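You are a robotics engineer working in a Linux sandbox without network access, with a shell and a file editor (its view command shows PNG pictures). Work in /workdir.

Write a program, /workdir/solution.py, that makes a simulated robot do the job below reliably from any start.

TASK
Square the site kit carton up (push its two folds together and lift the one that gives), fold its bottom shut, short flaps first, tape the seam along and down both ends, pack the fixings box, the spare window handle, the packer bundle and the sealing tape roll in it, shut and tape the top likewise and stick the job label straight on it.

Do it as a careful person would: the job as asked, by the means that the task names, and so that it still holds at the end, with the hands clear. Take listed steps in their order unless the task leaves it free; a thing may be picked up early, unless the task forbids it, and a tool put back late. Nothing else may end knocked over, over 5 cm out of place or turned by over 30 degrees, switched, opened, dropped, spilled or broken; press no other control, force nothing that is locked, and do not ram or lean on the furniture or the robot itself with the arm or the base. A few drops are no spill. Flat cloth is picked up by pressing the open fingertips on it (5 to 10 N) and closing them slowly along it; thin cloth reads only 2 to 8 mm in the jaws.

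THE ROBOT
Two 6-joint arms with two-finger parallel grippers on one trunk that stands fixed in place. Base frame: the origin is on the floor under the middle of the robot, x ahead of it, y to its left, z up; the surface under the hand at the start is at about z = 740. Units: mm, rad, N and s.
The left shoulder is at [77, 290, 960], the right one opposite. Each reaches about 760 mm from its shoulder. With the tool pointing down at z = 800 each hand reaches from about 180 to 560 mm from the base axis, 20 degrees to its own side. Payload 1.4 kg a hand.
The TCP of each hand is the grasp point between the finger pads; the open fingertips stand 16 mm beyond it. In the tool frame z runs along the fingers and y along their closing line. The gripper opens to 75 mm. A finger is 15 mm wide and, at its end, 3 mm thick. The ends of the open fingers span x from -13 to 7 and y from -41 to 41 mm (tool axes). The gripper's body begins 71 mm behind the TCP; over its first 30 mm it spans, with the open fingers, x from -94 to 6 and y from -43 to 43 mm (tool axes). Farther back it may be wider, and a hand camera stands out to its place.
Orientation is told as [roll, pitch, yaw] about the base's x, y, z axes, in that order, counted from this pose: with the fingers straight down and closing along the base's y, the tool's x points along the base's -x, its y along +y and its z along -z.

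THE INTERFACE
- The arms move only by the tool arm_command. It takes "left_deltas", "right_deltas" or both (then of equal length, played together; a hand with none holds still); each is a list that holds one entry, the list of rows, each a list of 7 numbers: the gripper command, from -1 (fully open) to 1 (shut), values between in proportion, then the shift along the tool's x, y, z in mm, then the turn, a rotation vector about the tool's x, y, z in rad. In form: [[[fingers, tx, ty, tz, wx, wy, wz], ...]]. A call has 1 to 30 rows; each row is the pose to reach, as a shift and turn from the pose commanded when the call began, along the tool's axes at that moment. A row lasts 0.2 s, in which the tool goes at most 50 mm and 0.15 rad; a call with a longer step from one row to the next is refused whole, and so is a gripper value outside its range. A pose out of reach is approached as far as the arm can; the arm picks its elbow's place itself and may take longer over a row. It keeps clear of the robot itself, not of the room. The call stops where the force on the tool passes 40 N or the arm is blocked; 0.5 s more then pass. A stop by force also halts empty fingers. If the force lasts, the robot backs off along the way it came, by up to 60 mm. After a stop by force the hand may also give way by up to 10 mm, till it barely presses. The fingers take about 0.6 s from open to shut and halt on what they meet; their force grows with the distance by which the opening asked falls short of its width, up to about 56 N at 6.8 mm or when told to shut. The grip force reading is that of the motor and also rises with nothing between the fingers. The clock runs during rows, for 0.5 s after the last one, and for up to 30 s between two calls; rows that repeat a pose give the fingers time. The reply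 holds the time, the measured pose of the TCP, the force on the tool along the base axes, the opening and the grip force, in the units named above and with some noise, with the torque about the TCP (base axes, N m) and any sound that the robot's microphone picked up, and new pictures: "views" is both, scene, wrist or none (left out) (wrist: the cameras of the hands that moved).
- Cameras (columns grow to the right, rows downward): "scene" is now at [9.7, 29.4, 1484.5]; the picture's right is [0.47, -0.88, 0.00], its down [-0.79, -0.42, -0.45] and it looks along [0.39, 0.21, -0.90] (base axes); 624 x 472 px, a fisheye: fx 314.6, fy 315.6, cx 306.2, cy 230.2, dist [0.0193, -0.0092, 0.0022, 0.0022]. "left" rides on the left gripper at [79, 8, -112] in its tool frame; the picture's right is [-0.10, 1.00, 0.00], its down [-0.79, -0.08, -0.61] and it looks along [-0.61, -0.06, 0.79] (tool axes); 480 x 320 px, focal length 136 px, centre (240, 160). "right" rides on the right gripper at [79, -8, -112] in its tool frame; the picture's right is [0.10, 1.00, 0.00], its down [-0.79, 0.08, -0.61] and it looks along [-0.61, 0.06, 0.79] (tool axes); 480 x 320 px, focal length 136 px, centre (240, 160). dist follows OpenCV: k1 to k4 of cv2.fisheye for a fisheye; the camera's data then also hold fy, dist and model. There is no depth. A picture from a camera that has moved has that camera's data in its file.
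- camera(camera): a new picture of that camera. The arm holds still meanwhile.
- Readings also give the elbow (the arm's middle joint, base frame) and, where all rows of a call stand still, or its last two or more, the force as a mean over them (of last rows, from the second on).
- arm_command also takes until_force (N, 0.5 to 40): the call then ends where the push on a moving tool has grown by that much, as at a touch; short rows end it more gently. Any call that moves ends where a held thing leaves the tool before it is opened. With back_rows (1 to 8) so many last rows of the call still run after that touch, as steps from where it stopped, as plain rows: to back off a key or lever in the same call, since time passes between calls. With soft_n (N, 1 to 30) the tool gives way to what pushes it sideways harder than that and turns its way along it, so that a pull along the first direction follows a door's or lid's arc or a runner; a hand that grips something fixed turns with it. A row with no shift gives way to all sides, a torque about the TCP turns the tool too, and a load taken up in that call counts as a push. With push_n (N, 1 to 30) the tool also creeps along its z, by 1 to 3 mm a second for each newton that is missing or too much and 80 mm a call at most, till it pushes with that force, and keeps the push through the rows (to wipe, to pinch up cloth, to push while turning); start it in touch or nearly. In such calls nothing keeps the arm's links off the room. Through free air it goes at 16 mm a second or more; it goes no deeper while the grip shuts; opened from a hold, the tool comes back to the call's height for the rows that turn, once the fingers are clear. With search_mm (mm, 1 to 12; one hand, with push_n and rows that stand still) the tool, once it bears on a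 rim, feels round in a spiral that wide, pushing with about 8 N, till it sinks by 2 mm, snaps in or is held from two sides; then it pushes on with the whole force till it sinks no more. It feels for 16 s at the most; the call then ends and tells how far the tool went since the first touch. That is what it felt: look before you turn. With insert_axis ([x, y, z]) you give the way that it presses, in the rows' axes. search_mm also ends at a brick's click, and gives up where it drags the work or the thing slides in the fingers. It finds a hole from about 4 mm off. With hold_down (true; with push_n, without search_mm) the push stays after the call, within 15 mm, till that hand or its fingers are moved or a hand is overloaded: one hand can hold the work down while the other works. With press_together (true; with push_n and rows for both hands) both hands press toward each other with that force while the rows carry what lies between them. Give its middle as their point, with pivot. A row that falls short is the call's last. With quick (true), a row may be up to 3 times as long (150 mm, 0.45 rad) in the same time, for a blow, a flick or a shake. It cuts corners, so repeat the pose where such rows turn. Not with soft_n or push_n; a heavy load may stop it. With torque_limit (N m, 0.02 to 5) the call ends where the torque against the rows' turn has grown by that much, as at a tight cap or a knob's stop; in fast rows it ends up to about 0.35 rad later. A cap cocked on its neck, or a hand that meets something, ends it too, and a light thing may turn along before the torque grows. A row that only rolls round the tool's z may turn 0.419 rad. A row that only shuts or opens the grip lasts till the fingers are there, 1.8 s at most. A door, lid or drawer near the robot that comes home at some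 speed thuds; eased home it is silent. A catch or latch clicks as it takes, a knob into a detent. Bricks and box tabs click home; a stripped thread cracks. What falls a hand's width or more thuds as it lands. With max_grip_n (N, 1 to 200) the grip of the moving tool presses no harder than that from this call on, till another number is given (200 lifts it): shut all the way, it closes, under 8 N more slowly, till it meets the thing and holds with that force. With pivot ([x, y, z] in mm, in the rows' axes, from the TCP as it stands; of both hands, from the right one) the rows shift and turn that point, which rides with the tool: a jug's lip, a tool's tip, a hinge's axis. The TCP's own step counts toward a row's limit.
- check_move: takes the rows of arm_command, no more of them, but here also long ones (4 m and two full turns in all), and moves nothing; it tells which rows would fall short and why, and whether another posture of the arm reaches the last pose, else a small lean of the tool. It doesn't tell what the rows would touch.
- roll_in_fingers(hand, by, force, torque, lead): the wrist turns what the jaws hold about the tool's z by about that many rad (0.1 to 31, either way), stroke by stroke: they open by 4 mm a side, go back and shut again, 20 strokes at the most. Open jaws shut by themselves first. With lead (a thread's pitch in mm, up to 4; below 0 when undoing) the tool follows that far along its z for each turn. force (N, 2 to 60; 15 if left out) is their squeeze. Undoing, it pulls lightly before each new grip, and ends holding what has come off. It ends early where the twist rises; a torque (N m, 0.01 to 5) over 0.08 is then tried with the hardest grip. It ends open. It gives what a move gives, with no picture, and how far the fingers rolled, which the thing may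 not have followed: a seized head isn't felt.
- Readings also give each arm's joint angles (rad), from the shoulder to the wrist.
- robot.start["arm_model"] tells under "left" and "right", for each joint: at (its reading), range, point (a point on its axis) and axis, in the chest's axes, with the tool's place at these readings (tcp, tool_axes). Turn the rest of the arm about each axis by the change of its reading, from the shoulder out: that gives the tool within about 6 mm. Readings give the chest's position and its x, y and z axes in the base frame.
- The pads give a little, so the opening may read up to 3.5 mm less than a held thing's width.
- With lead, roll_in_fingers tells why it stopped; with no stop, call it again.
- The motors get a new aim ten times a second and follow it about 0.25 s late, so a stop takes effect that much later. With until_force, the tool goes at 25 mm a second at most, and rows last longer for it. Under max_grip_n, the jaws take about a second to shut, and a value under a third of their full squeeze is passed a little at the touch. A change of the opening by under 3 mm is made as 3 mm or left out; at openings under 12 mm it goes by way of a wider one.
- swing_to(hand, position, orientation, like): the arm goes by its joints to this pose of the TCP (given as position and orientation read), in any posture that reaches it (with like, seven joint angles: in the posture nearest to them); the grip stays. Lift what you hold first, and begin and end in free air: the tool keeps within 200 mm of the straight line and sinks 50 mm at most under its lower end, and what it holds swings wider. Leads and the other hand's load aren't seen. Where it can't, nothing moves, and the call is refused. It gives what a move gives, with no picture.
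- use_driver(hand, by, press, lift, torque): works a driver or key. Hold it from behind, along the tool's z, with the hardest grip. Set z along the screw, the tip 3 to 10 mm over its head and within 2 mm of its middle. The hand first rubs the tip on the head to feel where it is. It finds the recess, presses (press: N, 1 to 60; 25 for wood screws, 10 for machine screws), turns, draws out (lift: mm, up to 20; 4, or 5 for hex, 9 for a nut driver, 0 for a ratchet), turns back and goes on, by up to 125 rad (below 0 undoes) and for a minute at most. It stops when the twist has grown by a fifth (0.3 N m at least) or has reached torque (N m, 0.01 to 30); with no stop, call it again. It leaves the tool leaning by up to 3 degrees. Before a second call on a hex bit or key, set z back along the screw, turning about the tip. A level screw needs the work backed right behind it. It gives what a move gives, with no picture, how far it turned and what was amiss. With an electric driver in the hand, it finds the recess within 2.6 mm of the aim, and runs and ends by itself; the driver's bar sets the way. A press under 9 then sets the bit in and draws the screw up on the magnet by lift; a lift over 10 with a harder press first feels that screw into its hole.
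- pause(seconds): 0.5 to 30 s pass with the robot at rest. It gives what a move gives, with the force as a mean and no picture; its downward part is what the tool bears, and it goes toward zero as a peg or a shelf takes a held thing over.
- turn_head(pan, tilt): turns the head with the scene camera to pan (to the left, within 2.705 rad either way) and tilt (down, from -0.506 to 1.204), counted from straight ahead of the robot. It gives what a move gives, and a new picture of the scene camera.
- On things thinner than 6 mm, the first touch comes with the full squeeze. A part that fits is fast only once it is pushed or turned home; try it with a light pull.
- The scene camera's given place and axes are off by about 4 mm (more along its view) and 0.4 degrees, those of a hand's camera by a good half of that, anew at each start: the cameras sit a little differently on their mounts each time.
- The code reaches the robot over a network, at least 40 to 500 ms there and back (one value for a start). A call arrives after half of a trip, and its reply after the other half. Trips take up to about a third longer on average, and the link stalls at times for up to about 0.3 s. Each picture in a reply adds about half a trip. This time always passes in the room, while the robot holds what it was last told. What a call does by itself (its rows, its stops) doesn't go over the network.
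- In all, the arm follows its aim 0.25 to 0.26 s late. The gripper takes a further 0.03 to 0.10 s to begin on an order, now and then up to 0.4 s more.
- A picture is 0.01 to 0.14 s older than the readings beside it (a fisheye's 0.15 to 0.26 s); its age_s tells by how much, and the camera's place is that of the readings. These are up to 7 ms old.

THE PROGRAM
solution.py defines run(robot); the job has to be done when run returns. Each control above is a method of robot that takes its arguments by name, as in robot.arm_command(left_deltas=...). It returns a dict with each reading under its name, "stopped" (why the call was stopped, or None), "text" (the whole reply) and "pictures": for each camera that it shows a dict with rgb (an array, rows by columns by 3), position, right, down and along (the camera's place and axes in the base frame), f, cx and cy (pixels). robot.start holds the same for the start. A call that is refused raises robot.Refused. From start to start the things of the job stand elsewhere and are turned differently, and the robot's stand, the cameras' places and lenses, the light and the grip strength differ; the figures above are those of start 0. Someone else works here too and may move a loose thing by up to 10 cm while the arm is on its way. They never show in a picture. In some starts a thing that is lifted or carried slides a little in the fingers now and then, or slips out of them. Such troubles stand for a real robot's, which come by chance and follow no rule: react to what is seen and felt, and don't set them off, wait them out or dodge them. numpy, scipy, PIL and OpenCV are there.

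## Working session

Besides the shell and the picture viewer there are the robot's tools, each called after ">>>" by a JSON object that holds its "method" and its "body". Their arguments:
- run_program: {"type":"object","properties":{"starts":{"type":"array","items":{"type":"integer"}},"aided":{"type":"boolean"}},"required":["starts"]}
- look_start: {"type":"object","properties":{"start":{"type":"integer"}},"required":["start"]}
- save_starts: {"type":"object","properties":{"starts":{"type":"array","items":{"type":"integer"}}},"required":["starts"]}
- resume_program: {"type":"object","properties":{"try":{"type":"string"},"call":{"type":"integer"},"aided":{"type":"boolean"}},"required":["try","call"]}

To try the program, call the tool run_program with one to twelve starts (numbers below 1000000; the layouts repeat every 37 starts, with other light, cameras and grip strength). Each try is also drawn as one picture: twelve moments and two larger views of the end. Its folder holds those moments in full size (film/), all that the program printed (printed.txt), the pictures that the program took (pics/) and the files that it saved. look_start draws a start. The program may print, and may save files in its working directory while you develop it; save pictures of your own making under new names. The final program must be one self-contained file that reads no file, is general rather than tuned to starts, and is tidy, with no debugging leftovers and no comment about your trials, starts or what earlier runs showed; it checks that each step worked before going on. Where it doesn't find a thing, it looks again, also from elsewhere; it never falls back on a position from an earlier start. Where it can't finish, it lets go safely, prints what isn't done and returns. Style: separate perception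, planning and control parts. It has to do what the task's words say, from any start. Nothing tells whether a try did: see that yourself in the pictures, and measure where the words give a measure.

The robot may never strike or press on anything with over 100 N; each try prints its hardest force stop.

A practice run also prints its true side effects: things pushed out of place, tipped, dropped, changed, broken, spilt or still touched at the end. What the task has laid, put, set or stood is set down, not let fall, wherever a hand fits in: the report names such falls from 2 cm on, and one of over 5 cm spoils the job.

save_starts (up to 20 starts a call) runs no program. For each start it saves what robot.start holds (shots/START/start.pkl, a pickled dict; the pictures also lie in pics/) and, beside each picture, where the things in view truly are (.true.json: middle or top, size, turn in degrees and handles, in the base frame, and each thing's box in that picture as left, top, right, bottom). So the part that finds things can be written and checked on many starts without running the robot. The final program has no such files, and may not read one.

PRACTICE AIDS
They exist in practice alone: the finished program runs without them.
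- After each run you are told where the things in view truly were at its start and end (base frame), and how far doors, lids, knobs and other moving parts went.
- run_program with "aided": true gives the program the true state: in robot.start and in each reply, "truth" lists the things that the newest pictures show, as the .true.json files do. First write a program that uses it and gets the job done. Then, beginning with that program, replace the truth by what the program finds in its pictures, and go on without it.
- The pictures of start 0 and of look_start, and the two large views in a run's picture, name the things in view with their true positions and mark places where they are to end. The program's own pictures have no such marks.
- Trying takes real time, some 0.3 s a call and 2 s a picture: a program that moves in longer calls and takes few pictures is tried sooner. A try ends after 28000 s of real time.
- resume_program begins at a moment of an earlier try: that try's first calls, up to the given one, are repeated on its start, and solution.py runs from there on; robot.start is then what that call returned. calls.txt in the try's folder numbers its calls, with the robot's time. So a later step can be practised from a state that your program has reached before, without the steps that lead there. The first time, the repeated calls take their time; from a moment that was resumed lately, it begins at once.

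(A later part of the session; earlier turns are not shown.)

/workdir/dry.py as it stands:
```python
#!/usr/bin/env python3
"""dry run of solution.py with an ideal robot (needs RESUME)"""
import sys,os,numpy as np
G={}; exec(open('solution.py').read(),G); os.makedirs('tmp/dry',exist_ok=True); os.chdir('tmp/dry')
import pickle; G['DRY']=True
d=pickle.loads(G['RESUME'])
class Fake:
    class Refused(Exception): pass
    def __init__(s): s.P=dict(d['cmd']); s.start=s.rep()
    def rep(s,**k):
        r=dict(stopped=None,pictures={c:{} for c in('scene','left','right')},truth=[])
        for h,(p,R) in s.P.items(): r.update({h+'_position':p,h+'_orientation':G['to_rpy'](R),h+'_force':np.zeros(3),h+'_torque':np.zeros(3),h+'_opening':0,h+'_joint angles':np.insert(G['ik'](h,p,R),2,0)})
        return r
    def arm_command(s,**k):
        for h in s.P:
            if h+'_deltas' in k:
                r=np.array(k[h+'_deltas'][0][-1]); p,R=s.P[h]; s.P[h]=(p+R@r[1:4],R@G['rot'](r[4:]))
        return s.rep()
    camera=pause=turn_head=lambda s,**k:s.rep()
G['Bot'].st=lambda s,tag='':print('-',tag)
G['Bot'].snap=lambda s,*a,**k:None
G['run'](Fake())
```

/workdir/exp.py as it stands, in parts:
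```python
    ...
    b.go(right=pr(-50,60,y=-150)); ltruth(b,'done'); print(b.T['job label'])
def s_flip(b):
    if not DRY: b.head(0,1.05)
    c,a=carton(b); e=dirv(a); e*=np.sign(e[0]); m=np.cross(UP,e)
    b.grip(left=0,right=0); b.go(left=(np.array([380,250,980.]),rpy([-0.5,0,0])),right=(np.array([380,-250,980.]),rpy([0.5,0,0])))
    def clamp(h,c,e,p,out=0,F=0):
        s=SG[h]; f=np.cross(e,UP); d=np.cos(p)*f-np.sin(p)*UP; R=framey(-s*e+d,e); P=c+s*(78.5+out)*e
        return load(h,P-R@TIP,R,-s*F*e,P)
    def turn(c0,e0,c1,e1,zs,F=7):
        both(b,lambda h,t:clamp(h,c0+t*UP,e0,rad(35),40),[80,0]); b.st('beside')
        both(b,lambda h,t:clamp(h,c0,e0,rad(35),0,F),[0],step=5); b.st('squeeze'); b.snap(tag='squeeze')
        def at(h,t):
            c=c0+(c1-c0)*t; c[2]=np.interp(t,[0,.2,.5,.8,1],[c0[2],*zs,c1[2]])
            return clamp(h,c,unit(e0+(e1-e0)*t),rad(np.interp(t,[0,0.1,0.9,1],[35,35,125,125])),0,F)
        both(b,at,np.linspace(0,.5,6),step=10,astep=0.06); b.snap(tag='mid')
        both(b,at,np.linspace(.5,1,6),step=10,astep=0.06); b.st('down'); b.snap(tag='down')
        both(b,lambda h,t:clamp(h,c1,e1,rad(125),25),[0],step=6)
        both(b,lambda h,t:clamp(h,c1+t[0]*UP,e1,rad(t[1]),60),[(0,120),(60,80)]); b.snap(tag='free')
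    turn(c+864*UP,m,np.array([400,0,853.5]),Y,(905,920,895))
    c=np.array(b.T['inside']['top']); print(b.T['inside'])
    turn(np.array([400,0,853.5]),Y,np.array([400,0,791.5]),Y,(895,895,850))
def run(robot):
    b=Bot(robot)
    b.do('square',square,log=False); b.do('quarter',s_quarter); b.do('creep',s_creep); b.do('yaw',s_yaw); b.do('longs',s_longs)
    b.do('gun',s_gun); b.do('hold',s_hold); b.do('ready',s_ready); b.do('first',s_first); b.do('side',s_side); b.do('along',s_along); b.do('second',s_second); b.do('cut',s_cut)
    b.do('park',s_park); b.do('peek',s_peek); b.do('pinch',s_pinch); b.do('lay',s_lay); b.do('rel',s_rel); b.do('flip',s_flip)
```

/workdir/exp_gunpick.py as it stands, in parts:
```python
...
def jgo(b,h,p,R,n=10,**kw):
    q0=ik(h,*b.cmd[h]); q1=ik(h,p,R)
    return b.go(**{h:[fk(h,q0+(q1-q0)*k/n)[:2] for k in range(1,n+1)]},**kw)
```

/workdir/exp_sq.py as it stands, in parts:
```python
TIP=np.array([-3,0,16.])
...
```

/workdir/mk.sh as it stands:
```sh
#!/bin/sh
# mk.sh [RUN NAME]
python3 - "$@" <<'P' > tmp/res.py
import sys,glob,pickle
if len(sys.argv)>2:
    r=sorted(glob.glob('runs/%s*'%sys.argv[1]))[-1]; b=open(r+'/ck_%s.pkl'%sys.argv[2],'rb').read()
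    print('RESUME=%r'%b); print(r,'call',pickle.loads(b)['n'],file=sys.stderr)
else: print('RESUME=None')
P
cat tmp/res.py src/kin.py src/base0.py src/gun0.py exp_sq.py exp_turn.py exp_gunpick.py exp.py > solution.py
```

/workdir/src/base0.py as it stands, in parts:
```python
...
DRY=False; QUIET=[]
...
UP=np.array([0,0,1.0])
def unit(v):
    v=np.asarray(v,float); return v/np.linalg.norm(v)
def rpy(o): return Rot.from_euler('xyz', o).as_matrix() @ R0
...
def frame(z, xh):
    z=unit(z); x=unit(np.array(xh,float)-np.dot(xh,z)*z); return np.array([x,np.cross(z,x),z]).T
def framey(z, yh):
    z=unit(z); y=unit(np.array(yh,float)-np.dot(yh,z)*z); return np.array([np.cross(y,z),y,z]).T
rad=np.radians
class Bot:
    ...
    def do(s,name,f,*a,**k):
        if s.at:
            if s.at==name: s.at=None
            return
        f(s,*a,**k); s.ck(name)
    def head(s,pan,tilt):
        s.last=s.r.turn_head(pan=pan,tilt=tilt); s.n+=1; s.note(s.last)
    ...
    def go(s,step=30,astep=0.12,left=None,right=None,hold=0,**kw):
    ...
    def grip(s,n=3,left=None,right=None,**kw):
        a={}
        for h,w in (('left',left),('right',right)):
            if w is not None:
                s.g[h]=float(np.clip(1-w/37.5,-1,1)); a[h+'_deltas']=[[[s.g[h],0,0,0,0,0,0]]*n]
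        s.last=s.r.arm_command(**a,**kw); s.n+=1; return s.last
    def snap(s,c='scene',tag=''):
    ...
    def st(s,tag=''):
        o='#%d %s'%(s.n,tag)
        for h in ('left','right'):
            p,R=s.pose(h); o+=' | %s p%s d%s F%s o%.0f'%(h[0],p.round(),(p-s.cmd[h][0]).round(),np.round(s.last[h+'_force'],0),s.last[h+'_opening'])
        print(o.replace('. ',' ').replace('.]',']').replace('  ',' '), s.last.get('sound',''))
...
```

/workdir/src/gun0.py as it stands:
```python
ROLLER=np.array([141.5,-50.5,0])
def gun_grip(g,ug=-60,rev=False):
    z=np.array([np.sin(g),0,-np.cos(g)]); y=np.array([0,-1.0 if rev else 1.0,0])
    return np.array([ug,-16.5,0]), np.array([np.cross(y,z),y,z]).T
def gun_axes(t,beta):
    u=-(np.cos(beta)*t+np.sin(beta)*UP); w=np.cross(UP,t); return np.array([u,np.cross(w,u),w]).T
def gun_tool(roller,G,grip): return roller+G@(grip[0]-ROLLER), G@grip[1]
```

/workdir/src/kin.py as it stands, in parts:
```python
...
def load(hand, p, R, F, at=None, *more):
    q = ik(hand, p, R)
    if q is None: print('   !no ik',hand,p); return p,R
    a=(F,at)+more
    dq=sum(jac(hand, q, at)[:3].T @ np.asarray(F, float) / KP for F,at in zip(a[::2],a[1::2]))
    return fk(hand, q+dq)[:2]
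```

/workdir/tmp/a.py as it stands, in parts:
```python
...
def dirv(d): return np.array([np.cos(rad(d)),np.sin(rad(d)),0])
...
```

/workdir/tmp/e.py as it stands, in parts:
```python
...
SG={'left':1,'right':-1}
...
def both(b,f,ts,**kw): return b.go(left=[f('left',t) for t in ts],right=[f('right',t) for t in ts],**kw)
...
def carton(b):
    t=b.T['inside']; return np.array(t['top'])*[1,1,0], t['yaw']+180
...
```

>>> {"method": "resume_program", "body": {"try": "runs/043_start3", "call": 224, "aided": true}}

```text
start 3: the program ran to its end; ended at 659 s after 89 calls; force stops 0; side effects: none; picture: runs/046_start3/film.png
truly, at the start (base frame, mm): fixings box middle [391.0, 160.0, 756.0], turned 27.0 degrees; site kit carton inside top [413.0, -34.0, 818.0], turned -91.0 degrees; spare window handle middle [500.0, 365.0, 749.0], turned 68.0 degrees; packer bundle middle [597.0, 163.0, 752.0], turned 154.0 degrees; sealing tape roll middle [398.0, 319.0, 750.0], turned -102.0 degrees; job label middle [707.0, 185.0, 815.0], turned -100.0 degrees; site kit carton front bottom flap middle [369.0, -33.0, 742.0], turned to 0.0 degrees (shut 90.0, open 0.0); site kit carton left bottom flap middle [373.0, 2.0, 748.0], turned to 0.0 degrees (shut 90.0, open 0.0); site kit carton back bottom flap middle [367.0, -183.0, 751.0], turned to 0.0 degrees (shut 90.0, open 0.0); site kit carton left wall middle [456.0, 1.0, 748.0], turned to 2.0 degrees (shut 90.0, open 0.0); site kit carton back wall middle [453.0, -184.0, 751.0], turned to 178.0 degrees (shut 90.0, open 0.0); site kit carton front top flap middle [541.0, -35.0, 742.0], turned to 0.0 degrees (shut 90.0, open 0.0); site kit carton left top flap middle [538.0, 0.0, 748.0], turned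 to 0.0 degrees (shut 90.0, open 0.0); site kit carton back top flap middle [540.0, -185.0, 751.0], turned to 0.0 degrees (shut 90.0, open 0.0)
truly, at the end (base frame, mm): site kit carton middle [402.0, 75.0, 864.0], turned -178.0 degrees; fixings box middle [390.0, 162.0, 756.0], turned 24.0 degrees; site kit carton inside top [404.0, -2.0, 906.0], turned -178.0 degrees; spare window handle middle [500.0, 365.0, 749.0], turned 68.0 degrees; packer bundle middle [597.0, 163.0, 752.0], turned 154.0 degrees; sealing tape roll middle [398.0, 319.0, 750.0], turned -102.0 degrees; job label middle [400.0, 43.0, 914.0], turned -90.0 degrees; site kit carton back wall middle [402.0, -79.0, 864.0], turned to 91.9 degrees (shut 90.0, open 0.0); site kit carton front top flap middle [402.0, 74.0, 778.0], turned to 1.0 degrees (shut 90.0, open 0.0); site kit carton back top flap middle [402.0, -78.0, 778.0], turned to 0.2 degrees (shut 90.0, open 0.0); site kit carton back bottom flap middle [401.0, -40.0, 912.0], turned to 90.1 degrees (shut 90.0, open 0.0); site kit carton front bottom flap middle [403.0, 37.0, 912.0], turned to 90.3 degrees (shut 90.0, open 0.0); site kit carton right bottom flap middle [328.0, -5.0, 908.0], turned to 90.0 degrees (shut 90.0, open 0.0); site kit carton right wall middle [290.0, -5.0, 864.0], turned to 88.1 degrees (shut 90.0, open 0.0); site kit carton right top flap middle [290.0, -5.0, 782.0], turned to 0.0 degrees (shut 90.0, open 0.0); red tape gun middle [403.0, -450.0, 769.0], turned 43.0 degrees
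truly, parts that move: site kit carton front bottom flap turns from 90 (shut) to 0 (open) degrees: 0 at the start, 0 to 90.3 on the way, 90.3 at the end; site kit carton left bottom flap turns from 90 (shut) to 0 (open) degrees: 0 at the start, 0 to 90 on the way, 90 at the end; site kit carton back bottom flap turns from 90 (shut) to 0 (open) degrees: 0 at the start, 0 to 90.2 on the way, 90.1 at the end; site kit carton left wall turns from 90 (shut) to 0 (open) degrees: 2 at the start, 2 to 88.1 on the way, 88.1 at the end; site kit carton back wall turns from 90 (shut) to 0 (open) degrees: 178 at the start, 91.9 to 178 on the way, 91.9 at the end; site kit carton front top flap turns from 90 (shut) to 0 (open) degrees: 0 at the start, 0 to 3 on the way, 1 at the end; site kit carton left top flap turns from 90 (shut) to 0 (open) degrees: 0 at the start, 0 to 0.1 on the way, 0.1 at the end; site kit carton back top flap turns from 90 (shut) to 0 (open) degrees: 0 at the start, 0 to 0.2 on the way, 0.2 at the end
11.0, 45.0, 927.0] -96.0 10 [913.0, 940.0] None hand [354.  40. 932.] [ 1.  -0.3 -1.8] carton [409.0, 2.0, 906.0]
#268 | l p[354 40 932] d[-1 2 -2] F[-0 -0 -2] o0 | r p[439 21 934] d[ 6 10 36] F[ 3 -1 12] o0 
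open label [411.0, 45.0, 927.0] -95.0 7 [913.0, 940.0] None hand [355.  39. 934.] [ 0.4 -0.3 -0.9] carton [409.0, 2.0, 906.0]
out label [410.0, 46.0, 925.0] -95.0 7 [913.0, 937.0] None hand [348.  37. 935.] [-1.6  0.3 -0. ] carton [409.0, 2.0, 906.0]
out label [410.0, 46.0, 923.0] -95.0 7 [913.0, 933.0] None hand [338.  36. 935.] [-2.3  0.8  0.4] carton [409.0, 2.0, 906.0]
out label [408.0, 47.0, 917.0] -95.0 7 [913.0, 920.0] None hand [324.  37. 940.] [-2.6  0.9  0.6] carton [409.0, 2.0, 906.0]
out label [408.0, 47.0, 917.0] -95.0 7 [913.0, 920.0] None hand [302.  42. 959.] [-2.6  0.8  0.7] carton [409.0, 2.0, 906.0]
wiped label [333.0, 55.0, 914.0] -91.0 0 [914.0, 914.0] None hand [300. 250. 998.] [-0.7 -0.5  0.8] carton [336.0, 10.0, 906.0]
done label [333.0, 55.0, 914.0] -91.0 0 [914.0, 914.0] None hand [300. 250. 998.] [-0.7 -0.4  0.8] carton [336.0, 10.0, 906.0]
{'name': 'job label', 'centre': [333.0, 55.0, 914.0], 'size': [76.0, 114.0, 0.0], 'yaw': -91.0, 'tilt': 0, 'foot_top_z': [914.0, 914.0]}
== ck rel 290
#294 beside | l p[327 139 871] d[ 2 -1 3] F[1 1 3] o0 | r p[ 326 -119 871] d[1 0 3] F[-0 -1 2] o0 
#295 squeeze | l p[321 96 876] d[ 4 15 -8] F[-2 7 2] o0 | r p[321 -76 873] d[ 2 -16 -12] F[-2 -7 0] o0 
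#296 squeeze [scene] in[339.   9. 906.]/179 fbf=90 bbf=90 rbf=90
#298 mid [scene] in[381.   7. 958.]/-180 fbf=90 bbf=90 rbf=90
#299 down | l p[401 86 874] d[-4 16 -0] F[-5 5 2] o0 | r p[405 -88 869] d[ 1 -18 -6] F[-4 -5 1] o0 
#300 down [scene] in[403.  -2. 906.]/-177 fbf=90 bbf=90 ftf=1 rbf=90
#303 free [scene] in[403.  -1. 906.]/-177 bbf=90 fbf=90 ftf=1 rbf=90
{'name': 'site kit carton inside', 'top': [403.0, -1.0, 906.0], 'size': [208.0, 138.0], 'yaw': -177.0}
#304 beside | l p[392 128 863] d[ 3 -1 5] F[-0 0 1] o0 | r p[ 390 -128 863] d[1 2 6] F[0 0 2] o0 
#305 squeeze | l p[385 86 864] d[ 5 17 -8] F[-1 8 4] o0 | r p[385 -87 863] d[ 5 -19 -8] F[-2 -6 3] o0 
#306 squeeze [scene] in[409.  -1. 906.]/-178 ftf=1 bbf=90 fbf=90 rbf=90
#308 mid [scene] in[435.   0. 936.]/-178 bbf=90 fbf=90 rbf=90
#309 down | l p[403 86 816] d[-2 16 3] F[-2 6 1] o0 | r p[403 -88 812] d[ -2 -18 -1] F[-4 -6 3] o0 
#310 down [scene] in[404.  -2. 906.]/-178 ftf=1 fbf=90 bbf=90 rbf=90
#313 free [scene] in[404.  -2. 906.]/-178 ftf=1 bbf=90 fbf=90 rbf=90
== ck flip 313
```

```bash
cd /workdir; ./sheet.py 046 5 0.8 squeeze,mid,down,free 170,80,470,330
```

```text
(no output)
```

View /workdir/tmp/m.png

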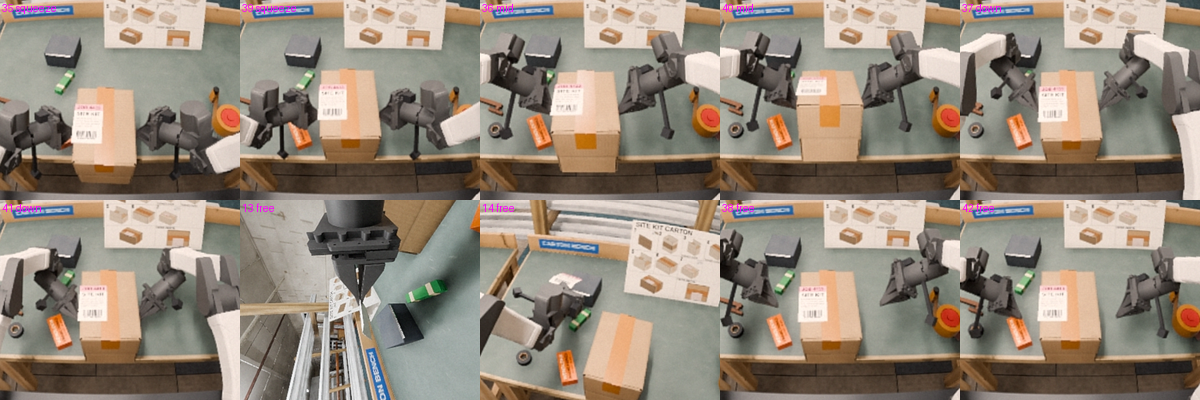

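```bash
cd /workdir
python3 - <<'E'
s=open('exp.py').read()
s=s.replace("b.grip(left=0,right=0); b.go(left=(np.array([380,250,980.])","b.grip(left=50,right=50); b.go(left=(np.array([380,250,980.])")
s=s.replace("R=framey(-s*e+d,e); P=c+s*(78.5+out)*e\n        return load(h,P-R@TIP,R,-s*F*e,P)","al=rad(28); R=frame(-s*e*np.cos(al)+d*np.sin(al),d); P=c+s*(78.5+out)*e\n        return load(h,P-R@[-10,0,16],R,-s*F*e,P)")
s=s.replace("both(b,lambda h,t:clamp(h,c0+t*UP,e0,rad(35),40),[80,0])","[jgo(b,h,*clamp(h,c0+80*UP,e0,rad(35),40)) for h in SG]; both(b,lambda h,t:clamp(h,c0+t*UP,e0,rad(35),40),[80,0])").replace("zs,F=7","zs,F=8").replace("turn(c+864*UP","turn(c+858*UP")
open('exp.py','w').write(s)
E
./mk.sh 043 park; sed -i "s/b.do('peek',s_peek); b.do('pinch',s_pinch); b.do('lay',s_lay); b.do('rel',s_rel); //" exp.py;  ./mk.sh 043 park; ./dry.py 2>&1 | grep -B1 -E '!|Error|error' | cut -c1-150 | head -30
```

```text
runs/043_start3 call 224
runs/043_start3 call 224
```

>>> {"method": "resume_program", "body": {"try": "runs/043_start3", "call": 224, "aided": true}}

```text
start 3: the program ran to its end; ended at 594 s after 27 calls; force stops 0; side effects: none; picture: runs/047_start3/film.png
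truly, at the start (base frame, mm): fixings box middle [391.0, 160.0, 756.0], turned 27.0 degrees; site kit carton inside top [413.0, -34.0, 818.0], turned -91.0 degrees; spare window handle middle [500.0, 365.0, 749.0], turned 68.0 degrees; packer bundle middle [597.0, 163.0, 752.0], turned 154.0 degrees; sealing tape roll middle [398.0, 319.0, 750.0], turned -102.0 degrees; job label middle [707.0, 185.0, 815.0], turned -100.0 degrees; site kit carton front bottom flap middle [369.0, -33.0, 742.0], turned to 0.0 degrees (shut 90.0, open 0.0); site kit carton left bottom flap middle [373.0, 2.0, 748.0], turned to 0.0 degrees (shut 90.0, open 0.0); site kit carton back bottom flap middle [367.0, -183.0, 751.0], turned to 0.0 degrees (shut 90.0, open 0.0); site kit carton left wall middle [456.0, 1.0, 748.0], turned to 2.0 degrees (shut 90.0, open 0.0); site kit carton back wall middle [453.0, -184.0, 751.0], turned to 178.0 degrees (shut 90.0, open 0.0); site kit carton front top flap middle [541.0, -35.0, 742.0], turned to 0.0 degrees (shut 90.0, open 0.0); site kit carton left top flap middle [538.0, 0.0, 748.0], turned to 0.0 degrees (shut 90.0, open 0.0); site kit carton back top flap middle [540.0, -185.0, 751.0], turned to 0.0 degrees (shut 90.0, open 0.0)
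truly, at the end (base frame, mm): fixings box middle [389.0, 166.0, 756.0], turned 28.0 degrees; site kit carton inside top [430.0, -1.0, 906.0], turned 180.0 degrees; packer bundle middle [597.0, 163.0, 752.0], turned 154.0 degrees; sealing tape roll middle [396.0, 332.0, 750.0], turned -105.0 degrees; job label middle [707.0, 185.0, 815.0], turned -100.0 degrees; site kit carton back wall middle [425.0, -77.0, 864.0], turned to 91.9 degrees (shut 90.0, open 0.0); site kit carton back top flap middle [425.0, -76.0, 778.0], turned to 2.0 degrees (shut 90.0, open 0.0); site kit carton back bottom flap middle [425.0, -39.0, 912.0], turned to 90.1 degrees (shut 90.0, open 0.0); site kit carton front bottom flap middle [430.0, 38.0, 912.0], turned to 90.3 degrees (shut 90.0, open 0.0); site kit carton right bottom flap middle [353.0, -2.0, 908.0], turned to 90.0 degrees (shut 90.0, open 0.0); site kit carton right wall middle [315.0, -1.0, 864.0], turned to 88.1 degrees (shut 90.0, open 0.0); site kit carton right top flap middle [315.0, 0.0, 782.0], turned to 0.0 degrees (shut 90.0, open 0.0); site kit carton left bottom flap middle [501.0, 0.0, 908.0], turned to 90.0 degrees (shut 90.0, open 0.0); site kit carton left wall middle [539.0, -1.0, 864.0], turned to 88.1 degrees (shut 90.0, open 0.0); site kit carton left top flap middle [539.0, -1.0, 782.0], turned to 0.1 degrees (shut 90.0, open 0.0); red tape gun middle [403.0, -450.0, 769.0], turned 43.0 degrees
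truly, parts that move: site kit carton front bottom flap turns from 90 (shut) to 0 (open) degrees: 0 at the start, 0 to 90.3 on the way, 90.3 at the end; site kit carton left bottom flap turns from 90 (shut) to 0 (open) degrees: 0 at the start, 0 to 90 on the way, 90 at the end; site kit carton back bottom flap turns from 90 (shut) to 0 (open) degrees: 0 at the start, 0 to 90.2 on the way, 90.1 at the end; site kit carton left wall turns from 90 (shut) to 0 (open) degrees: 2 at the start, 2 to 88.1 on the way, 88.1 at the end; site kit carton back wall turns from 90 (shut) to 0 (open) degrees: 178 at the start, 91.9 to 178 on the way, 91.9 at the end; site kit carton front top flap turns from 90 (shut) to 0 (open) degrees: 0 at the start, 0 to 0 on the way, 0 at the end; site kit carton left top flap turns from 90 (shut) to 0 (open) degrees: 0 at the start, 0 to 0.1 on the way, 0.1 at the end; site kit carton back top flap turns from 90 (shut) to 0 (open) degrees: 0 at the start, -3 to 2.2 on the way, 2 at the end
#230 beside | l p[422 140 861] d[3 2 3] F[-0 1 3] o50 | r p[ 407 -138 862] d[ 6 -2 4] F[-1 0 3] o50 
#231 squeeze | l p[414 96 864] d[14 21 -2] F[0 8 2] o50 | r p[403 -92 865] d[ 11 -20 -6] F[-2 -9 -1] o50 
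#232 squeeze [scene] in[420.   0. 906.]/177 bbf=90 fbf=90 lbf=90 rbf=90 lw=88
#234 mid [scene] in[418.  -1. 906.]/177 bbf=90 fbf=90 rbf=90 lbf=90 lw=88
#235 down | l p[411 98 901] d[12 22 36] F[ 4 15 12] o50 | r p[408 -90 926] d[ 10 -14 62] F[ -5 -14 18] o48 
#236 down [scene] in[420.   3. 906.]/178 fbf=90 bbf=90 rbf=90 lbf=90 lw=88
#239 free [scene] in[419.   1. 906.]/178 fbf=90 bbf=90 rbf=90 lbf=90 lw=88
{'name': 'site kit carton inside', 'top': [419.0, 1.0, 906.0], 'size': [208.0, 138.0], 'yaw': 178.0}
#242 beside | l p[401 137 857] d[-0 -0 4] F[1 2 2] o50 | r p[ 404 -136 859] d[3 2 6] F[ 0 -1 2] o50 
#243 squeeze | l p[398 95 859] d[11 20 -5] F[-0 7 4] o50 | r p[398 -94 860] d[ 11 -19 -4] F[-0 -7 3] o50 
#244 squeeze [scene] in[430.  -1. 906.]/178 bbf=90 fbf=90 rbf=90 lbf=90 lw=88
#246 mid [scene] in[429.  -1. 906.]/179 bbf=90 fbf=90 rbf=90 lbf=90 lw=88
#247 down | l p[399 94 798] d[-1 18 -5] F[-3 4 2] o50 | r p[398 -93 798] d[ -1 -17 -5] F[-4 -5 1] o50 
#248 down [scene] in[430.   0. 906.]/180 btf=2 bbf=90 fbf=90 rbf=90 lbf=90 lw=88
#251 free [scene] in[430.  -1. 906.]/180 btf=2 bbf=90 fbf=90 rbf=90 lbf=90 lw=88
== ck flip 251
```

```bash
cd /workdir; ./sheet.py 047 4 1 squeeze,mid,down,free 170,80,470,330; cat runs/047_start3/calls.txt | tail -30 | cut -c1-160
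```

```text
222 525.9 s arm_command
223 530.6 s arm_command
224 530.7 s camera
225 532.0 s turn_head
226 533.5 s arm_command
227 538.1 s arm_command
228 544.2 s arm_command
229 549.2 s arm_command
230 550.6 s arm_command
231 554.2 s arm_command
232 554.3 s camera
233 559.0 s arm_command
234 559.1 s camera
235 563.9 s arm_command
236 564.0 s camera
237 566.3 s arm_command
238 568.5 s arm_command
239 568.7 s camera
240 571.4 s arm_command
241 574.0 s arm_command
242 575.5 s arm_command
243 578.9 s arm_command
244 579.0 s camera
245 583.7 s arm_command
246 583.9 s camera
247 588.6 s arm_command
248 588.7 s camera
249 591.2 s arm_command
250 593.5 s arm_command
251 593.6 s camera
```

View /workdir/tmp/m.png

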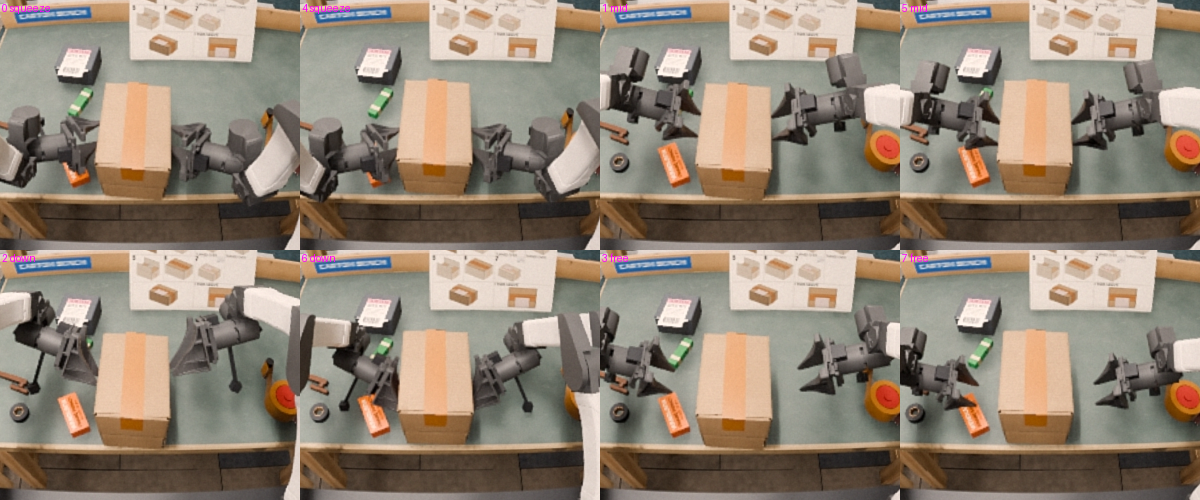

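```bash
cd /workdir; python3 - <<'E'
s=open('exp.py').read()
s=s.replace("def run(robot):",'''def s_lift(b):
    if not DRY: b.head(0,1.05)
    b.go(left=(np.array([380,250,980.]),rpy([-0.5,0,0])),right=(np.array([380,-250,980.]),rpy([0.5,0,0])))
    for op,al,sg,p,F in ((50,28,1,80,8),(0,28,1,80,8),(50,28,-1,80,8),(50,10,1,80,8),(50,28,1,80,14)):
        c,a=carton(b); e=dirv(a); e*=np.sign(e[0]); m=np.cross(UP,e); c=c+858*UP
        def clamp(h,c,out=0,F=0):
            s=SG[h]; d=np.cos(rad(p))*e-np.sin(rad(p))*UP; R=frame(-s*m*np.cos(rad(al))+d*np.sin(rad(al)),sg*d); P=c+s*(78.5+out)*m
            return load(h,P-R@[-10 if sg>0 else 5,0,16],R,-s*F*m,P)
        b.grip(left=op,right=op); [jgo(b,h,*clamp(h,c+100*UP,60)) for h in SG]
        both(b,lambda h,t:clamp(h,c,30),[0]); both(b,lambda h,t:clamp(h,c,0,F),[0],step=5); b.st('sq'); b.snap('left','sq')
        both(b,lambda h,t:clamp(h,c+30*UP,0,F),[0],step=5); b.st('up'); b.snap(tag='up %s'%((op,al,sg,F),)); b.snap('left','up')
        both(b,lambda h,t:clamp(h,c,0,F),[0],step=5); both(b,lambda h,t:clamp(h,c+t*UP,60),[0,100]); b.snap()
def run(robot):''').replace("b.do('flip',s_flip)","b.do('lift',s_lift)")
open('exp.py','w').write(s)
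E
./mk.sh 043 park; ./dry.py 2>&1 | grep -B1 -E '!|Error|error' | cut -c1-150 | head -30
```

```text
- up
   !margin left -0.11 [421.11 156.53 951.04]
   !margin left -0.0 [419.01 126.6  851.04]
--
- up
   !margin left -0.11 [421.11 156.53 951.04]
   !margin left -0.05 [420.2  157.92 956.7 ]runs/043_start3 call 224
```

>>> {"method": "resume_program", "body": {"try": "runs/043_start3", "call": 224, "aided": true}}

```text
start 3: the program ran to its end; ended at 646 s after 62 calls; force stops 0; side effects: none; picture: runs/048_start3/film.png
truly, at the start (base frame, mm): fixings box middle [391.0, 160.0, 756.0], turned 27.0 degrees; site kit carton inside top [413.0, -34.0, 818.0], turned -91.0 degrees; spare window handle middle [500.0, 365.0, 749.0], turned 68.0 degrees; packer bundle middle [597.0, 163.0, 752.0], turned 154.0 degrees; sealing tape roll middle [398.0, 319.0, 750.0], turned -102.0 degrees; job label middle [707.0, 185.0, 815.0], turned -100.0 degrees; site kit carton front bottom flap middle [369.0, -33.0, 742.0], turned to 0.0 degrees (shut 90.0, open 0.0); site kit carton left bottom flap middle [373.0, 2.0, 748.0], turned to 0.0 degrees (shut 90.0, open 0.0); site kit carton back bottom flap middle [367.0, -183.0, 751.0], turned to 0.0 degrees (shut 90.0, open 0.0); site kit carton left wall middle [456.0, 1.0, 748.0], turned to 2.0 degrees (shut 90.0, open 0.0); site kit carton back wall middle [453.0, -184.0, 751.0], turned to 178.0 degrees (shut 90.0, open 0.0); site kit carton front top flap middle [541.0, -35.0, 742.0], turned to 0.0 degrees (shut 90.0, open 0.0); site kit carton left top flap middle [538.0, 0.0, 748.0], turned to 0.0 degrees (shut 90.0, open 0.0); site kit carton back top flap middle [540.0, -185.0, 751.0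], turned to 0.0 degrees (shut 90.0, open 0.0)
truly, at the end (base frame, mm): site kit carton middle [416.0, 72.0, 864.0], turned 179.0 degrees; fixings box middle [390.0, 162.0, 756.0], turned 24.0 degrees; site kit carton inside top [414.0, -5.0, 906.0], turned 179.0 degrees; spare window handle middle [500.0, 365.0, 749.0], turned 68.0 degrees; packer bundle middle [597.0, 163.0, 752.0], turned 154.0 degrees; sealing tape roll middle [398.0, 319.0, 750.0], turned -102.0 degrees; job label middle [707.0, 185.0, 815.0], turned -100.0 degrees; site kit carton back wall middle [407.0, -82.0, 864.0], turned to 91.9 degrees (shut 90.0, open 0.0); site kit carton front bottom flap middle [415.0, 34.0, 912.0], turned to 90.2 degrees (shut 90.0, open 0.0); site kit carton back bottom flap middle [408.0, -44.0, 912.0], turned to 90.1 degrees (shut 90.0, open 0.0); site kit carton right bottom flap middle [338.0, -4.0, 908.0], turned to 89.9 degrees (shut 90.0, open 0.0); site kit carton front top flap middle [416.0, 71.0, 778.0], turned to 0.8 degrees (shut 90.0, open 0.0); site kit carton back top flap middle [407.0, -81.0, 778.0], turned to 1.3 degrees (shut 90.0, open 0.0); site kit carton left wall middle [523.0, -8.0, 864.0], turned to 88.1 degrees (shut 90.0, open 0.0); site kit carton right wall middle [300.0, -2.0, 864.0], turned to 88.1 degrees (shut 90.0, open 0.0); site kit carton left top flap middle [523.0, -8.0, 782.0], turned to 0.1 degrees (shut 90.0, open 0.0)
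truly, parts that move: site kit carton front bottom flap turns from 90 (shut) to 0 (open) degrees: 0 at the start, 0 to 90.3 on the way, 90.2 at the end; site kit carton left bottom flap turns from 90 (shut) to 0 (open) degrees: 0 at the start, 0 to 90 on the way, 90 at the end; site kit carton back bottom flap turns from 90 (shut) to 0 (open) degrees: 0 at the start, 0 to 90.2 on the way, 90.1 at the end; site kit carton left wall turns from 90 (shut) to 0 (open) degrees: 2 at the start, 2 to 88.1 on the way, 88.1 at the end; site kit carton back wall turns from 90 (shut) to 0 (open) degrees: 178 at the start, 91.9 to 178 on the way, 91.9 at the end; site kit carton front top flap turns from 90 (shut) to 0 (open) degrees: 0 at the start, 0 to 1.1 on the way, 0.8 at the end; site kit carton left top flap turns from 90 (shut) to 0 (open) degrees: 0 at the start, 0 to 0.1 on the way, 0.1 at the end; site kit carton back top flap turns from 90 (shut) to 0 (open) degrees: 0 at the start, 0 to 1.4 on the way, 1.3 at the end
#231 sq | l p[415 95 862] d[ 8 20 -8] F[2 8 0] o50 | r p[405 -92 865] d[ 7 -18 -8] F[-1 -6 0] o50 
#232 sq [left] in[409.   0. 906.]/176 ftf=1 bbf=90 fbf=90 rbf=90 lw=88
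#233 up | l p[412 95 883] d[ 5 20 -17] F[-1 6 -1] o50 | r p[401 -93 882] d[ 3 -18 -20] F[-3 -5 -1] o50 
#234 up (50, 28, 1, 8) [scene] in[409.   0. 906.]/176 bbf=90 fbf=90 ftf=1 rbf=90 lw=88
#235 up [left] in[409.   0. 906.]/176 bbf=90 fbf=90 ftf=1 rbf=90 lw=88
#238  [scene] in[409.   0. 906.]/177 fbf=90 bbf=90 rbf=90 ftf=1 lw=88
#243 sq | l p[413 94 863] d[ 8 20 -7] F[0 6 1] o0 | r p[405 -93 865] d[ 5 -17 -7] F[ 0 -6 1] o0 
#244 sq [left] in[409.   0. 906.]/177 ftf=1 bbf=90 fbf=90 rbf=90 lw=88
#245 up | l p[410 94 881] d[ 5 19 -19] F[ 1 7 -0] o0 | r p[401 -93 884] d[ 2 -17 -18] F[-1 -6 -2] o0 
#246 up (0, 28, 1, 8) [scene] in[409.  -1. 906.]/177 bbf=90 fbf=90 ftf=1 rbf=90 lw=88
#247 up [left] in[409.  -1. 906.]/177 bbf=90 fbf=90 ftf=1 rbf=90 lw=88
#250  [scene] in[409.   0. 906.]/177 fbf=90 bbf=90 rbf=90 ftf=1 lw=88
#255 sq | l p[414 97 862] d[ 9 16 -5] F[ 2 9 -1] o50 | r p[408 -96 867] d[ 10 -14 -1] F[-1 -8 1] o50 
#256 sq [left] in[411.  -2. 906.]/177 bbf=90 ftf=1 fbf=90 rbf=90
#257 up | l p[412 97 884] d[ 7 16 -13] F[-0 8 -2] o50 | r p[406 -96 888] d[ 9 -14 -10] F[-1 -8 -2] o50 
#258 up (50, 28, -1, 8) [scene] in[411.  -2. 906.]/177 bbf=90 fbf=90 rbf=90
#259 up [left] in[411.  -2. 906.]/177 bbf=90 fbf=90 rbf=90
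#262  [scene] in[411.  -2. 906.]/177 fbf=90 bbf=90 rbf=90
#267 sq | l p[414 94 853] d[ 8 16 -6] F[1 8 1] o50 | r p[410 -97 860] d[ 10 -13  2] F[ 0 -10  2] o50 
#268 sq [left] in[415.  -4. 906.]/178 bbf=90 fbf=90 rbf=90 lw=88
#269 up | l p[413 94 870] d[ 6 16 -18] F[ 2 6 -4] o50 | r p[407 -96 878] d[ 8 -12 -10] F[ 1 -7 -2] o50 
#270 up (50, 10, 1, 8) [scene] in[414.  -2. 922.]/177 bbf=90 fbf=90 rbf=90 lw=88
#271 up [left] in[414.  -2. 922.]/177 bbf=90 fbf=90 rbf=90 lw=88
#274  [scene] in[413.  -3. 906.]/178 fbf=90 bbf=90 rbf=90 btf=1 lw=88
#279 sq | l p[415 89 867] d[ 15 34 -14] F[ 0 11 0] o50 | r p[411 -95 866] d[ 13 -33 -17] F[ 1 -12 -0] o50 
#280 sq [left] in[414.  -5. 906.]/178 bbf=90 fbf=90 btf=1 rbf=89 lw=88
#281 up | l p[410 89 883] d[ 11 33 -28] F[ 0 12 -1] o50 | r p[407 -96 884] d[ 10 -34 -29] F[ 0 -12 -3] o50 
#282 up (50, 28, 1, 14) [scene] in[414.  -5. 906.]/179 bbf=90 fbf=90 btf=1 rbf=89 lw=88
#283 up [left] in[414.  -5. 906.]/179 bbf=90 fbf=90 btf=1 rbf=89 lw=88
#286  [scene] in[414.  -5. 906.]/179 fbf=90 bbf=90 rbf=89 btf=1 lw=88
== ck lift 286
```

```bash
cd /workdir
python3 - <<'E'
s=open('exp.py').read()
i=s.index('def s_flip(b):'); j=s.index('def s_lift(b):')
s=s[:i]+'''def s_flip(b):
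    if not DRY: b.head(0,1.05)
    c,a=carton(b); e=dirv(a); e*=np.sign(e[0]); m=np.cross(UP,e)
    b.grip(left=0,right=0); b.go(left=(np.array([380,250,980.]),rpy([-0.5,0,0])),right=(np.array([380,-250,980.]),rpy([0.5,0,0])))
    def clamp(h,c,e,p,out=0,F=0,W=0):
        s=SG[h]; f=np.cross(e,UP); d=np.cos(p)*f-np.sin(p)*UP; R=framey(-s*e+d,e); P=c+s*(78.5+out)*e
        return load(h,P-R@TIP,R,-s*F*e+W*UP,P)
    def turn(c0,e0,c1,e1,top,F=8):
        both(b,lambda h,t:clamp(h,c0+t*UP,e0,rad(50),40),[80,0]); b.st('beside')
        both(b,lambda h,t:clamp(h,c0,e0,rad(50),0,F),[0],step=5); b.st('squeeze'); b.snap(tag='squeeze')
        def at(h,t):
            c=c0+(c1-c0)*min(1,t/0.7); c[2]=np.interp(t,[0,.5,.7,1],[c0[2],top,top,c1[2]])
            return clamp(h,c,unit(e0+(e1-e0)*t),rad(np.interp(t,[0,0.1,0.7,1],[50,50,115,115])),0,F,np.interp(t,[0,.1,.9,1],[0,1.5,1.5,-1]))
        for t0,t1 in ((0,.3),(.3,.5),(.5,.7),(.7,1)): both(b,at,np.linspace(t0,t1,4),step=8,astep=0.06); b.st('t'); b.snap(tag='mid')
        both(b,lambda h,t:clamp(h,c1,e1,rad(115),25),[0],step=6)
        both(b,lambda h,t:clamp(h,c1+t[0]*UP,e1,rad(t[1]),60),[(0,115),(60,80)]); b.snap(tag='free')
    turn(c-70*e+852*UP,m,np.array([430,0,923.5]),Y,965)
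    for k,v in b.T.items(): print(v)
    turn(np.array([430-35,0,853.5]),Y,np.array([400,0,838]),Y,905)
'''+s[j:].replace("b.do('lift',s_lift)","b.do('flip',s_flip)")
open('exp.py','w').write(s)
E
./mk.sh 043 park; ./dry.py 2>&1 | grep -B1 -E '!|Error|error' | cut -c1-150 | head -30; sed -i 's/    for k,v in b.T.items(): print(v)\n    turn/    turn/' exp.py
```

```text
- t
   !margin left -0.19 [429.41  63.1  995.48]
   !margin right -0.06 [426.69 -64.21 995.4 ]
- t
   !margin left -0.19 [430.33  66.41 942.11]
   !margin right -0.06 [430.33 -66.41 942.11]
- t
   !margin left -0.02 [432.06 114.81 935.02]
   !margin right -0.02 [ 432.06 -114.81  935.02]
   !margin left -0.1 [425.08 149.81 994.12]
   !margin right -0.1 [ 425.08 -149.81  994.12]runs/043_start3 call 224
```

>>> {"method": "resume_program", "body": {"try": "runs/043_start3", "call": 224, "aided": true}}

```text
start 3: the program ran to its end; ended at 583 s after 31 calls; force stops 0; side effects: none; picture: runs/049_start3/film.png
truly, at the start (base frame, mm): fixings box middle [391.0, 160.0, 756.0], turned 27.0 degrees; site kit carton inside top [413.0, -34.0, 818.0], turned -91.0 degrees; spare window handle middle [500.0, 365.0, 749.0], turned 68.0 degrees; packer bundle middle [597.0, 163.0, 752.0], turned 154.0 degrees; sealing tape roll middle [398.0, 319.0, 750.0], turned -102.0 degrees; job label middle [707.0, 185.0, 815.0], turned -100.0 degrees; site kit carton front bottom flap middle [369.0, -33.0, 742.0], turned to 0.0 degrees (shut 90.0, open 0.0); site kit carton left bottom flap middle [373.0, 2.0, 748.0], turned to 0.0 degrees (shut 90.0, open 0.0); site kit carton back bottom flap middle [367.0, -183.0, 751.0], turned to 0.0 degrees (shut 90.0, open 0.0); site kit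 carton left wall middle [456.0, 1.0, 748.0], turned to 2.0 degrees (shut 90.0, open 0.0); site kit carton back wall middle [453.0, -184.0, 751.0], turned to 178.0 degrees (shut 90.0, open 0.0); site kit carton front top flap middle [541.0, -35.0, 742.0], turned to 0.0 degrees (shut 90.0, open 0.0); site kit carton left top flap middle [538.0, 0.0, 748.0], turned to 0.0 degrees (shut 90.0, open 0.0); site kit carton back top flap middle [540.0, -185.0, 751.0], turned to 0.0 degrees (shut 90.0, open 0.0)
truly, at the end (base frame, mm): site kit carton middle [369.0, 75.0, 790.0], turned 10.0 degrees; fixings box middle [390.0, 162.0, 756.0], turned 24.0 degrees; site kit carton inside top [382.0, 0.0, 748.0], turned 10.0 degrees; spare window handle middle [500.0, 365.0, 749.0], turned 68.0 degrees; packer bundle middle [597.0, 163.0, 752.0], turned 154.0 degrees; sealing tape roll middle [398.0, 319.0, 750.0], turned -102.0 degrees; job label middle [707.0, 185.0, 815.0], turned -100.0 degrees; site kit carton front top flap middle [369.0, 74.0, 876.0], turned to 1.5 degrees (shut 90.0, open 0.0); site kit carton back top flap middle [398.0, -69.0, 876.0], turned to 10.0 degrees (shut 90.0, open 0.0); site kit carton back wall middle [399.0, -75.0, 790.0], turned to 92.0 degrees (shut 90.0, open 0.0); site kit carton right top flap middle [494.0, 19.0, 872.0], turned to -0.1 degrees (shut 90.0, open 0.0); site kit carton left top flap middle [274.0, -19.0, 872.0], turned to 0.4 degrees (shut 90.0, open 0.0); site kit carton back bottom flap middle [393.0, -38.0, 742.0], turned to 90.1 degrees (shut 90.0, open 0.0); site kit carton front bottom flap middle [375.0, 38.0, 742.0], turned to 90.2 degrees (shut 90.0, open 0.0); site kit carton right wall middle [494.0, 19.0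, 790.0], turned to 88.0 degrees (shut 90.0, open 0.0); site kit carton left wall middle [274.0, -19.0, 790.0], turned to 88.0 degrees (shut 90.0, open 0.0)
truly, parts that move: site kit carton front bottom flap turns from 90 (shut) to 0 (open) degrees: 0 at the start, 0 to 90.3 on the way, 90.2 at the end; site kit carton left bottom flap turns from 90 (shut) to 0 (open) degrees: 0 at the start, 0 to 90 on the way, 90 at the end; site kit carton back bottom flap turns from 90 (shut) to 0 (open) degrees: 0 at the start, 0 to 90.2 on the way, 90.1 at the end; site kit carton left wall turns from 90 (shut) to 0 (open) degrees: 2 at the start, 2 to 88.1 on the way, 88 at the end; site kit carton back wall turns from 90 (shut) to 0 (open) degrees: 178 at the start, 91.9 to 178 on the way, 92 at the end; site kit carton front top flap turns from 90 (shut) to 0 (open) degrees: 0 at the start, 0 to 9.7 on the way, 1.5 at the end; site kit carton left top flap turns from 90 (shut) to 0 (open) degrees: 0 at the start, 0 to 0.4 on the way, 0.4 at the end; site kit carton back top flap turns from 90 (shut) to 0 (open) degrees: 0 at the start, 0 to 26.6 on the way, 10 at the end
], 'now': 0.5, 'shut_open': [90.0, 0.0]}
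{'name': 'site kit carton', 'centre': [450.0, 78.0, 854.0], 'size': [220.0, 96.0, 4.0], 'yaw': -93.0, 'tilt': 92, 'foot_top_z': [744.0, 964.0]}
{'name': 'site kit carton right bottom flap', 'centre': [490.0, -5.0, 927.0], 'handles': [[491.0, 19.0, 897.0]], 'moves': 'turns', 'axis': [0.06, 1.0, 0.0], 'pivot': [490.0, -5.0, 965.0], 'now': 90.0, 'shut_open': [90.0, 0.0]}
{'name': 'site kit carton right wall', 'centre': [446.0, -3.0, 965.0], 'moves': 'turns', 'axis': [1.0, -0.06, 0.0], 'pivot': [450.0, 72.0, 964.0], 'now': 88.1, 'shut_open': [90.0, 0.0]}
{'name': 'site kit carton right top flap', 'centre': [363.0, 2.0, 965.0], 'handles': [[334.0, 4.0, 965.0]], 'moves': 'turns', 'axis': [-0.06, -1.0, 0.0], 'pivot': [402.0, 0.0, 965.0], 'now': 0.0, 'shut_open': [90.0, 0.0]}
{'name': 'label feeder', 'centre': [732.0, 181.0, 777.0], 'size': [120.0, 118.0, 75.0], 'yaw': -100.0, 'tilt': 0, 'foot_top_z': [740.0, 815.0]}
{'name': 'red tape gun', 'centre': [403.0, -450.0, 769.0], 'size': [307.0, 125.0, 58.0], 'yaw': 43.0, 'tilt': 0, 'foot_top_z': [740.0, 798.0], 'handles': [[346.0, -526.0, 769.0]]}
{'name': 'leaflet', 'centre': [885.0, -191.0, 873.0], 'size': [420.0, 193.0, 265.0], 'yaw': -89.0, 'tilt': 0, 'foot_top_z': [740.0, 1005.0]}
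#242 beside | l p[328 83 870] d[-57 -47  9] F[ 2 0 -0] o0 | r p[ 394 -127 868] d[9 2 8] F[-0 -0 2] o0 
#243 squeeze | l p[324 43 880] d[-52 -23  3] F[-4 14 4] o0 | r p[ 407 -101 871] d[ 30 -35 -6] F[ -2 -15  2] o0 
#244 squeeze [scene] btf=6 ftf=2 bbf=90 fbf=90 rbf=90 lbf=90 lw=88
#245 t | l p[355 44 905] d[-32 -20 -12] F[-6 12 2] o0 | r p[ 420 -109 895] d[ 33 -45 -21] F[ -0 -12 -2] o0 
#246 mid [scene] ftf=4 btf=4 bbf=90 fbf=90 rbf=90 lbf=90
#247 t | l p[370 49 921] d[-23 -16 -16] F[-6 13 1] o0 | r p[ 416 -111 908] d[ 24 -46 -28] F[ -1 -12 -2] o0 
#248 mid [scene] in[466. -12. 833.]/12 ftf=6 btf=4 bbf=90 fbf=90 rbf=89
   NOTE left hand out of reach, approached as far as the arm can row 8 (row 8: joint 4 at its end (1 is at the shoulder); short by 3.0 mm and 0.087 rad)
#249 t | l p[384 47 913] d[-11 28 -13] F[-7 14 2] o0 | r p[ 424 -116 905] d[ 24 -50 -30] F[ -2 -15 -2] o0 
#250 mid [scene] in[468. -24. 819.]/13 ftf=9 btf=4 bbf=90 fbf=90 rbf=89
#251 t | l p[374 80 870] d[-28 12 12] F[1 3 3] o0 | r p[411 -58 916] d[10 10 58] F[-2 -2 10] o0 
#252 mid [scene] in[378.  -7. 748.]/6 ftf=3 btf=26 fbf=90 lw=88 rbf=89
#255 free [scene] in[382.   0. 748.]/10 ftf=1 btf=10 bbf=90 fbf=90 lw=88
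== ck flip 255
```

```bash
cd /workdir; ./sheet.py 049 6 0.7 all 170,80,470,330
```

```text
(no output)
```

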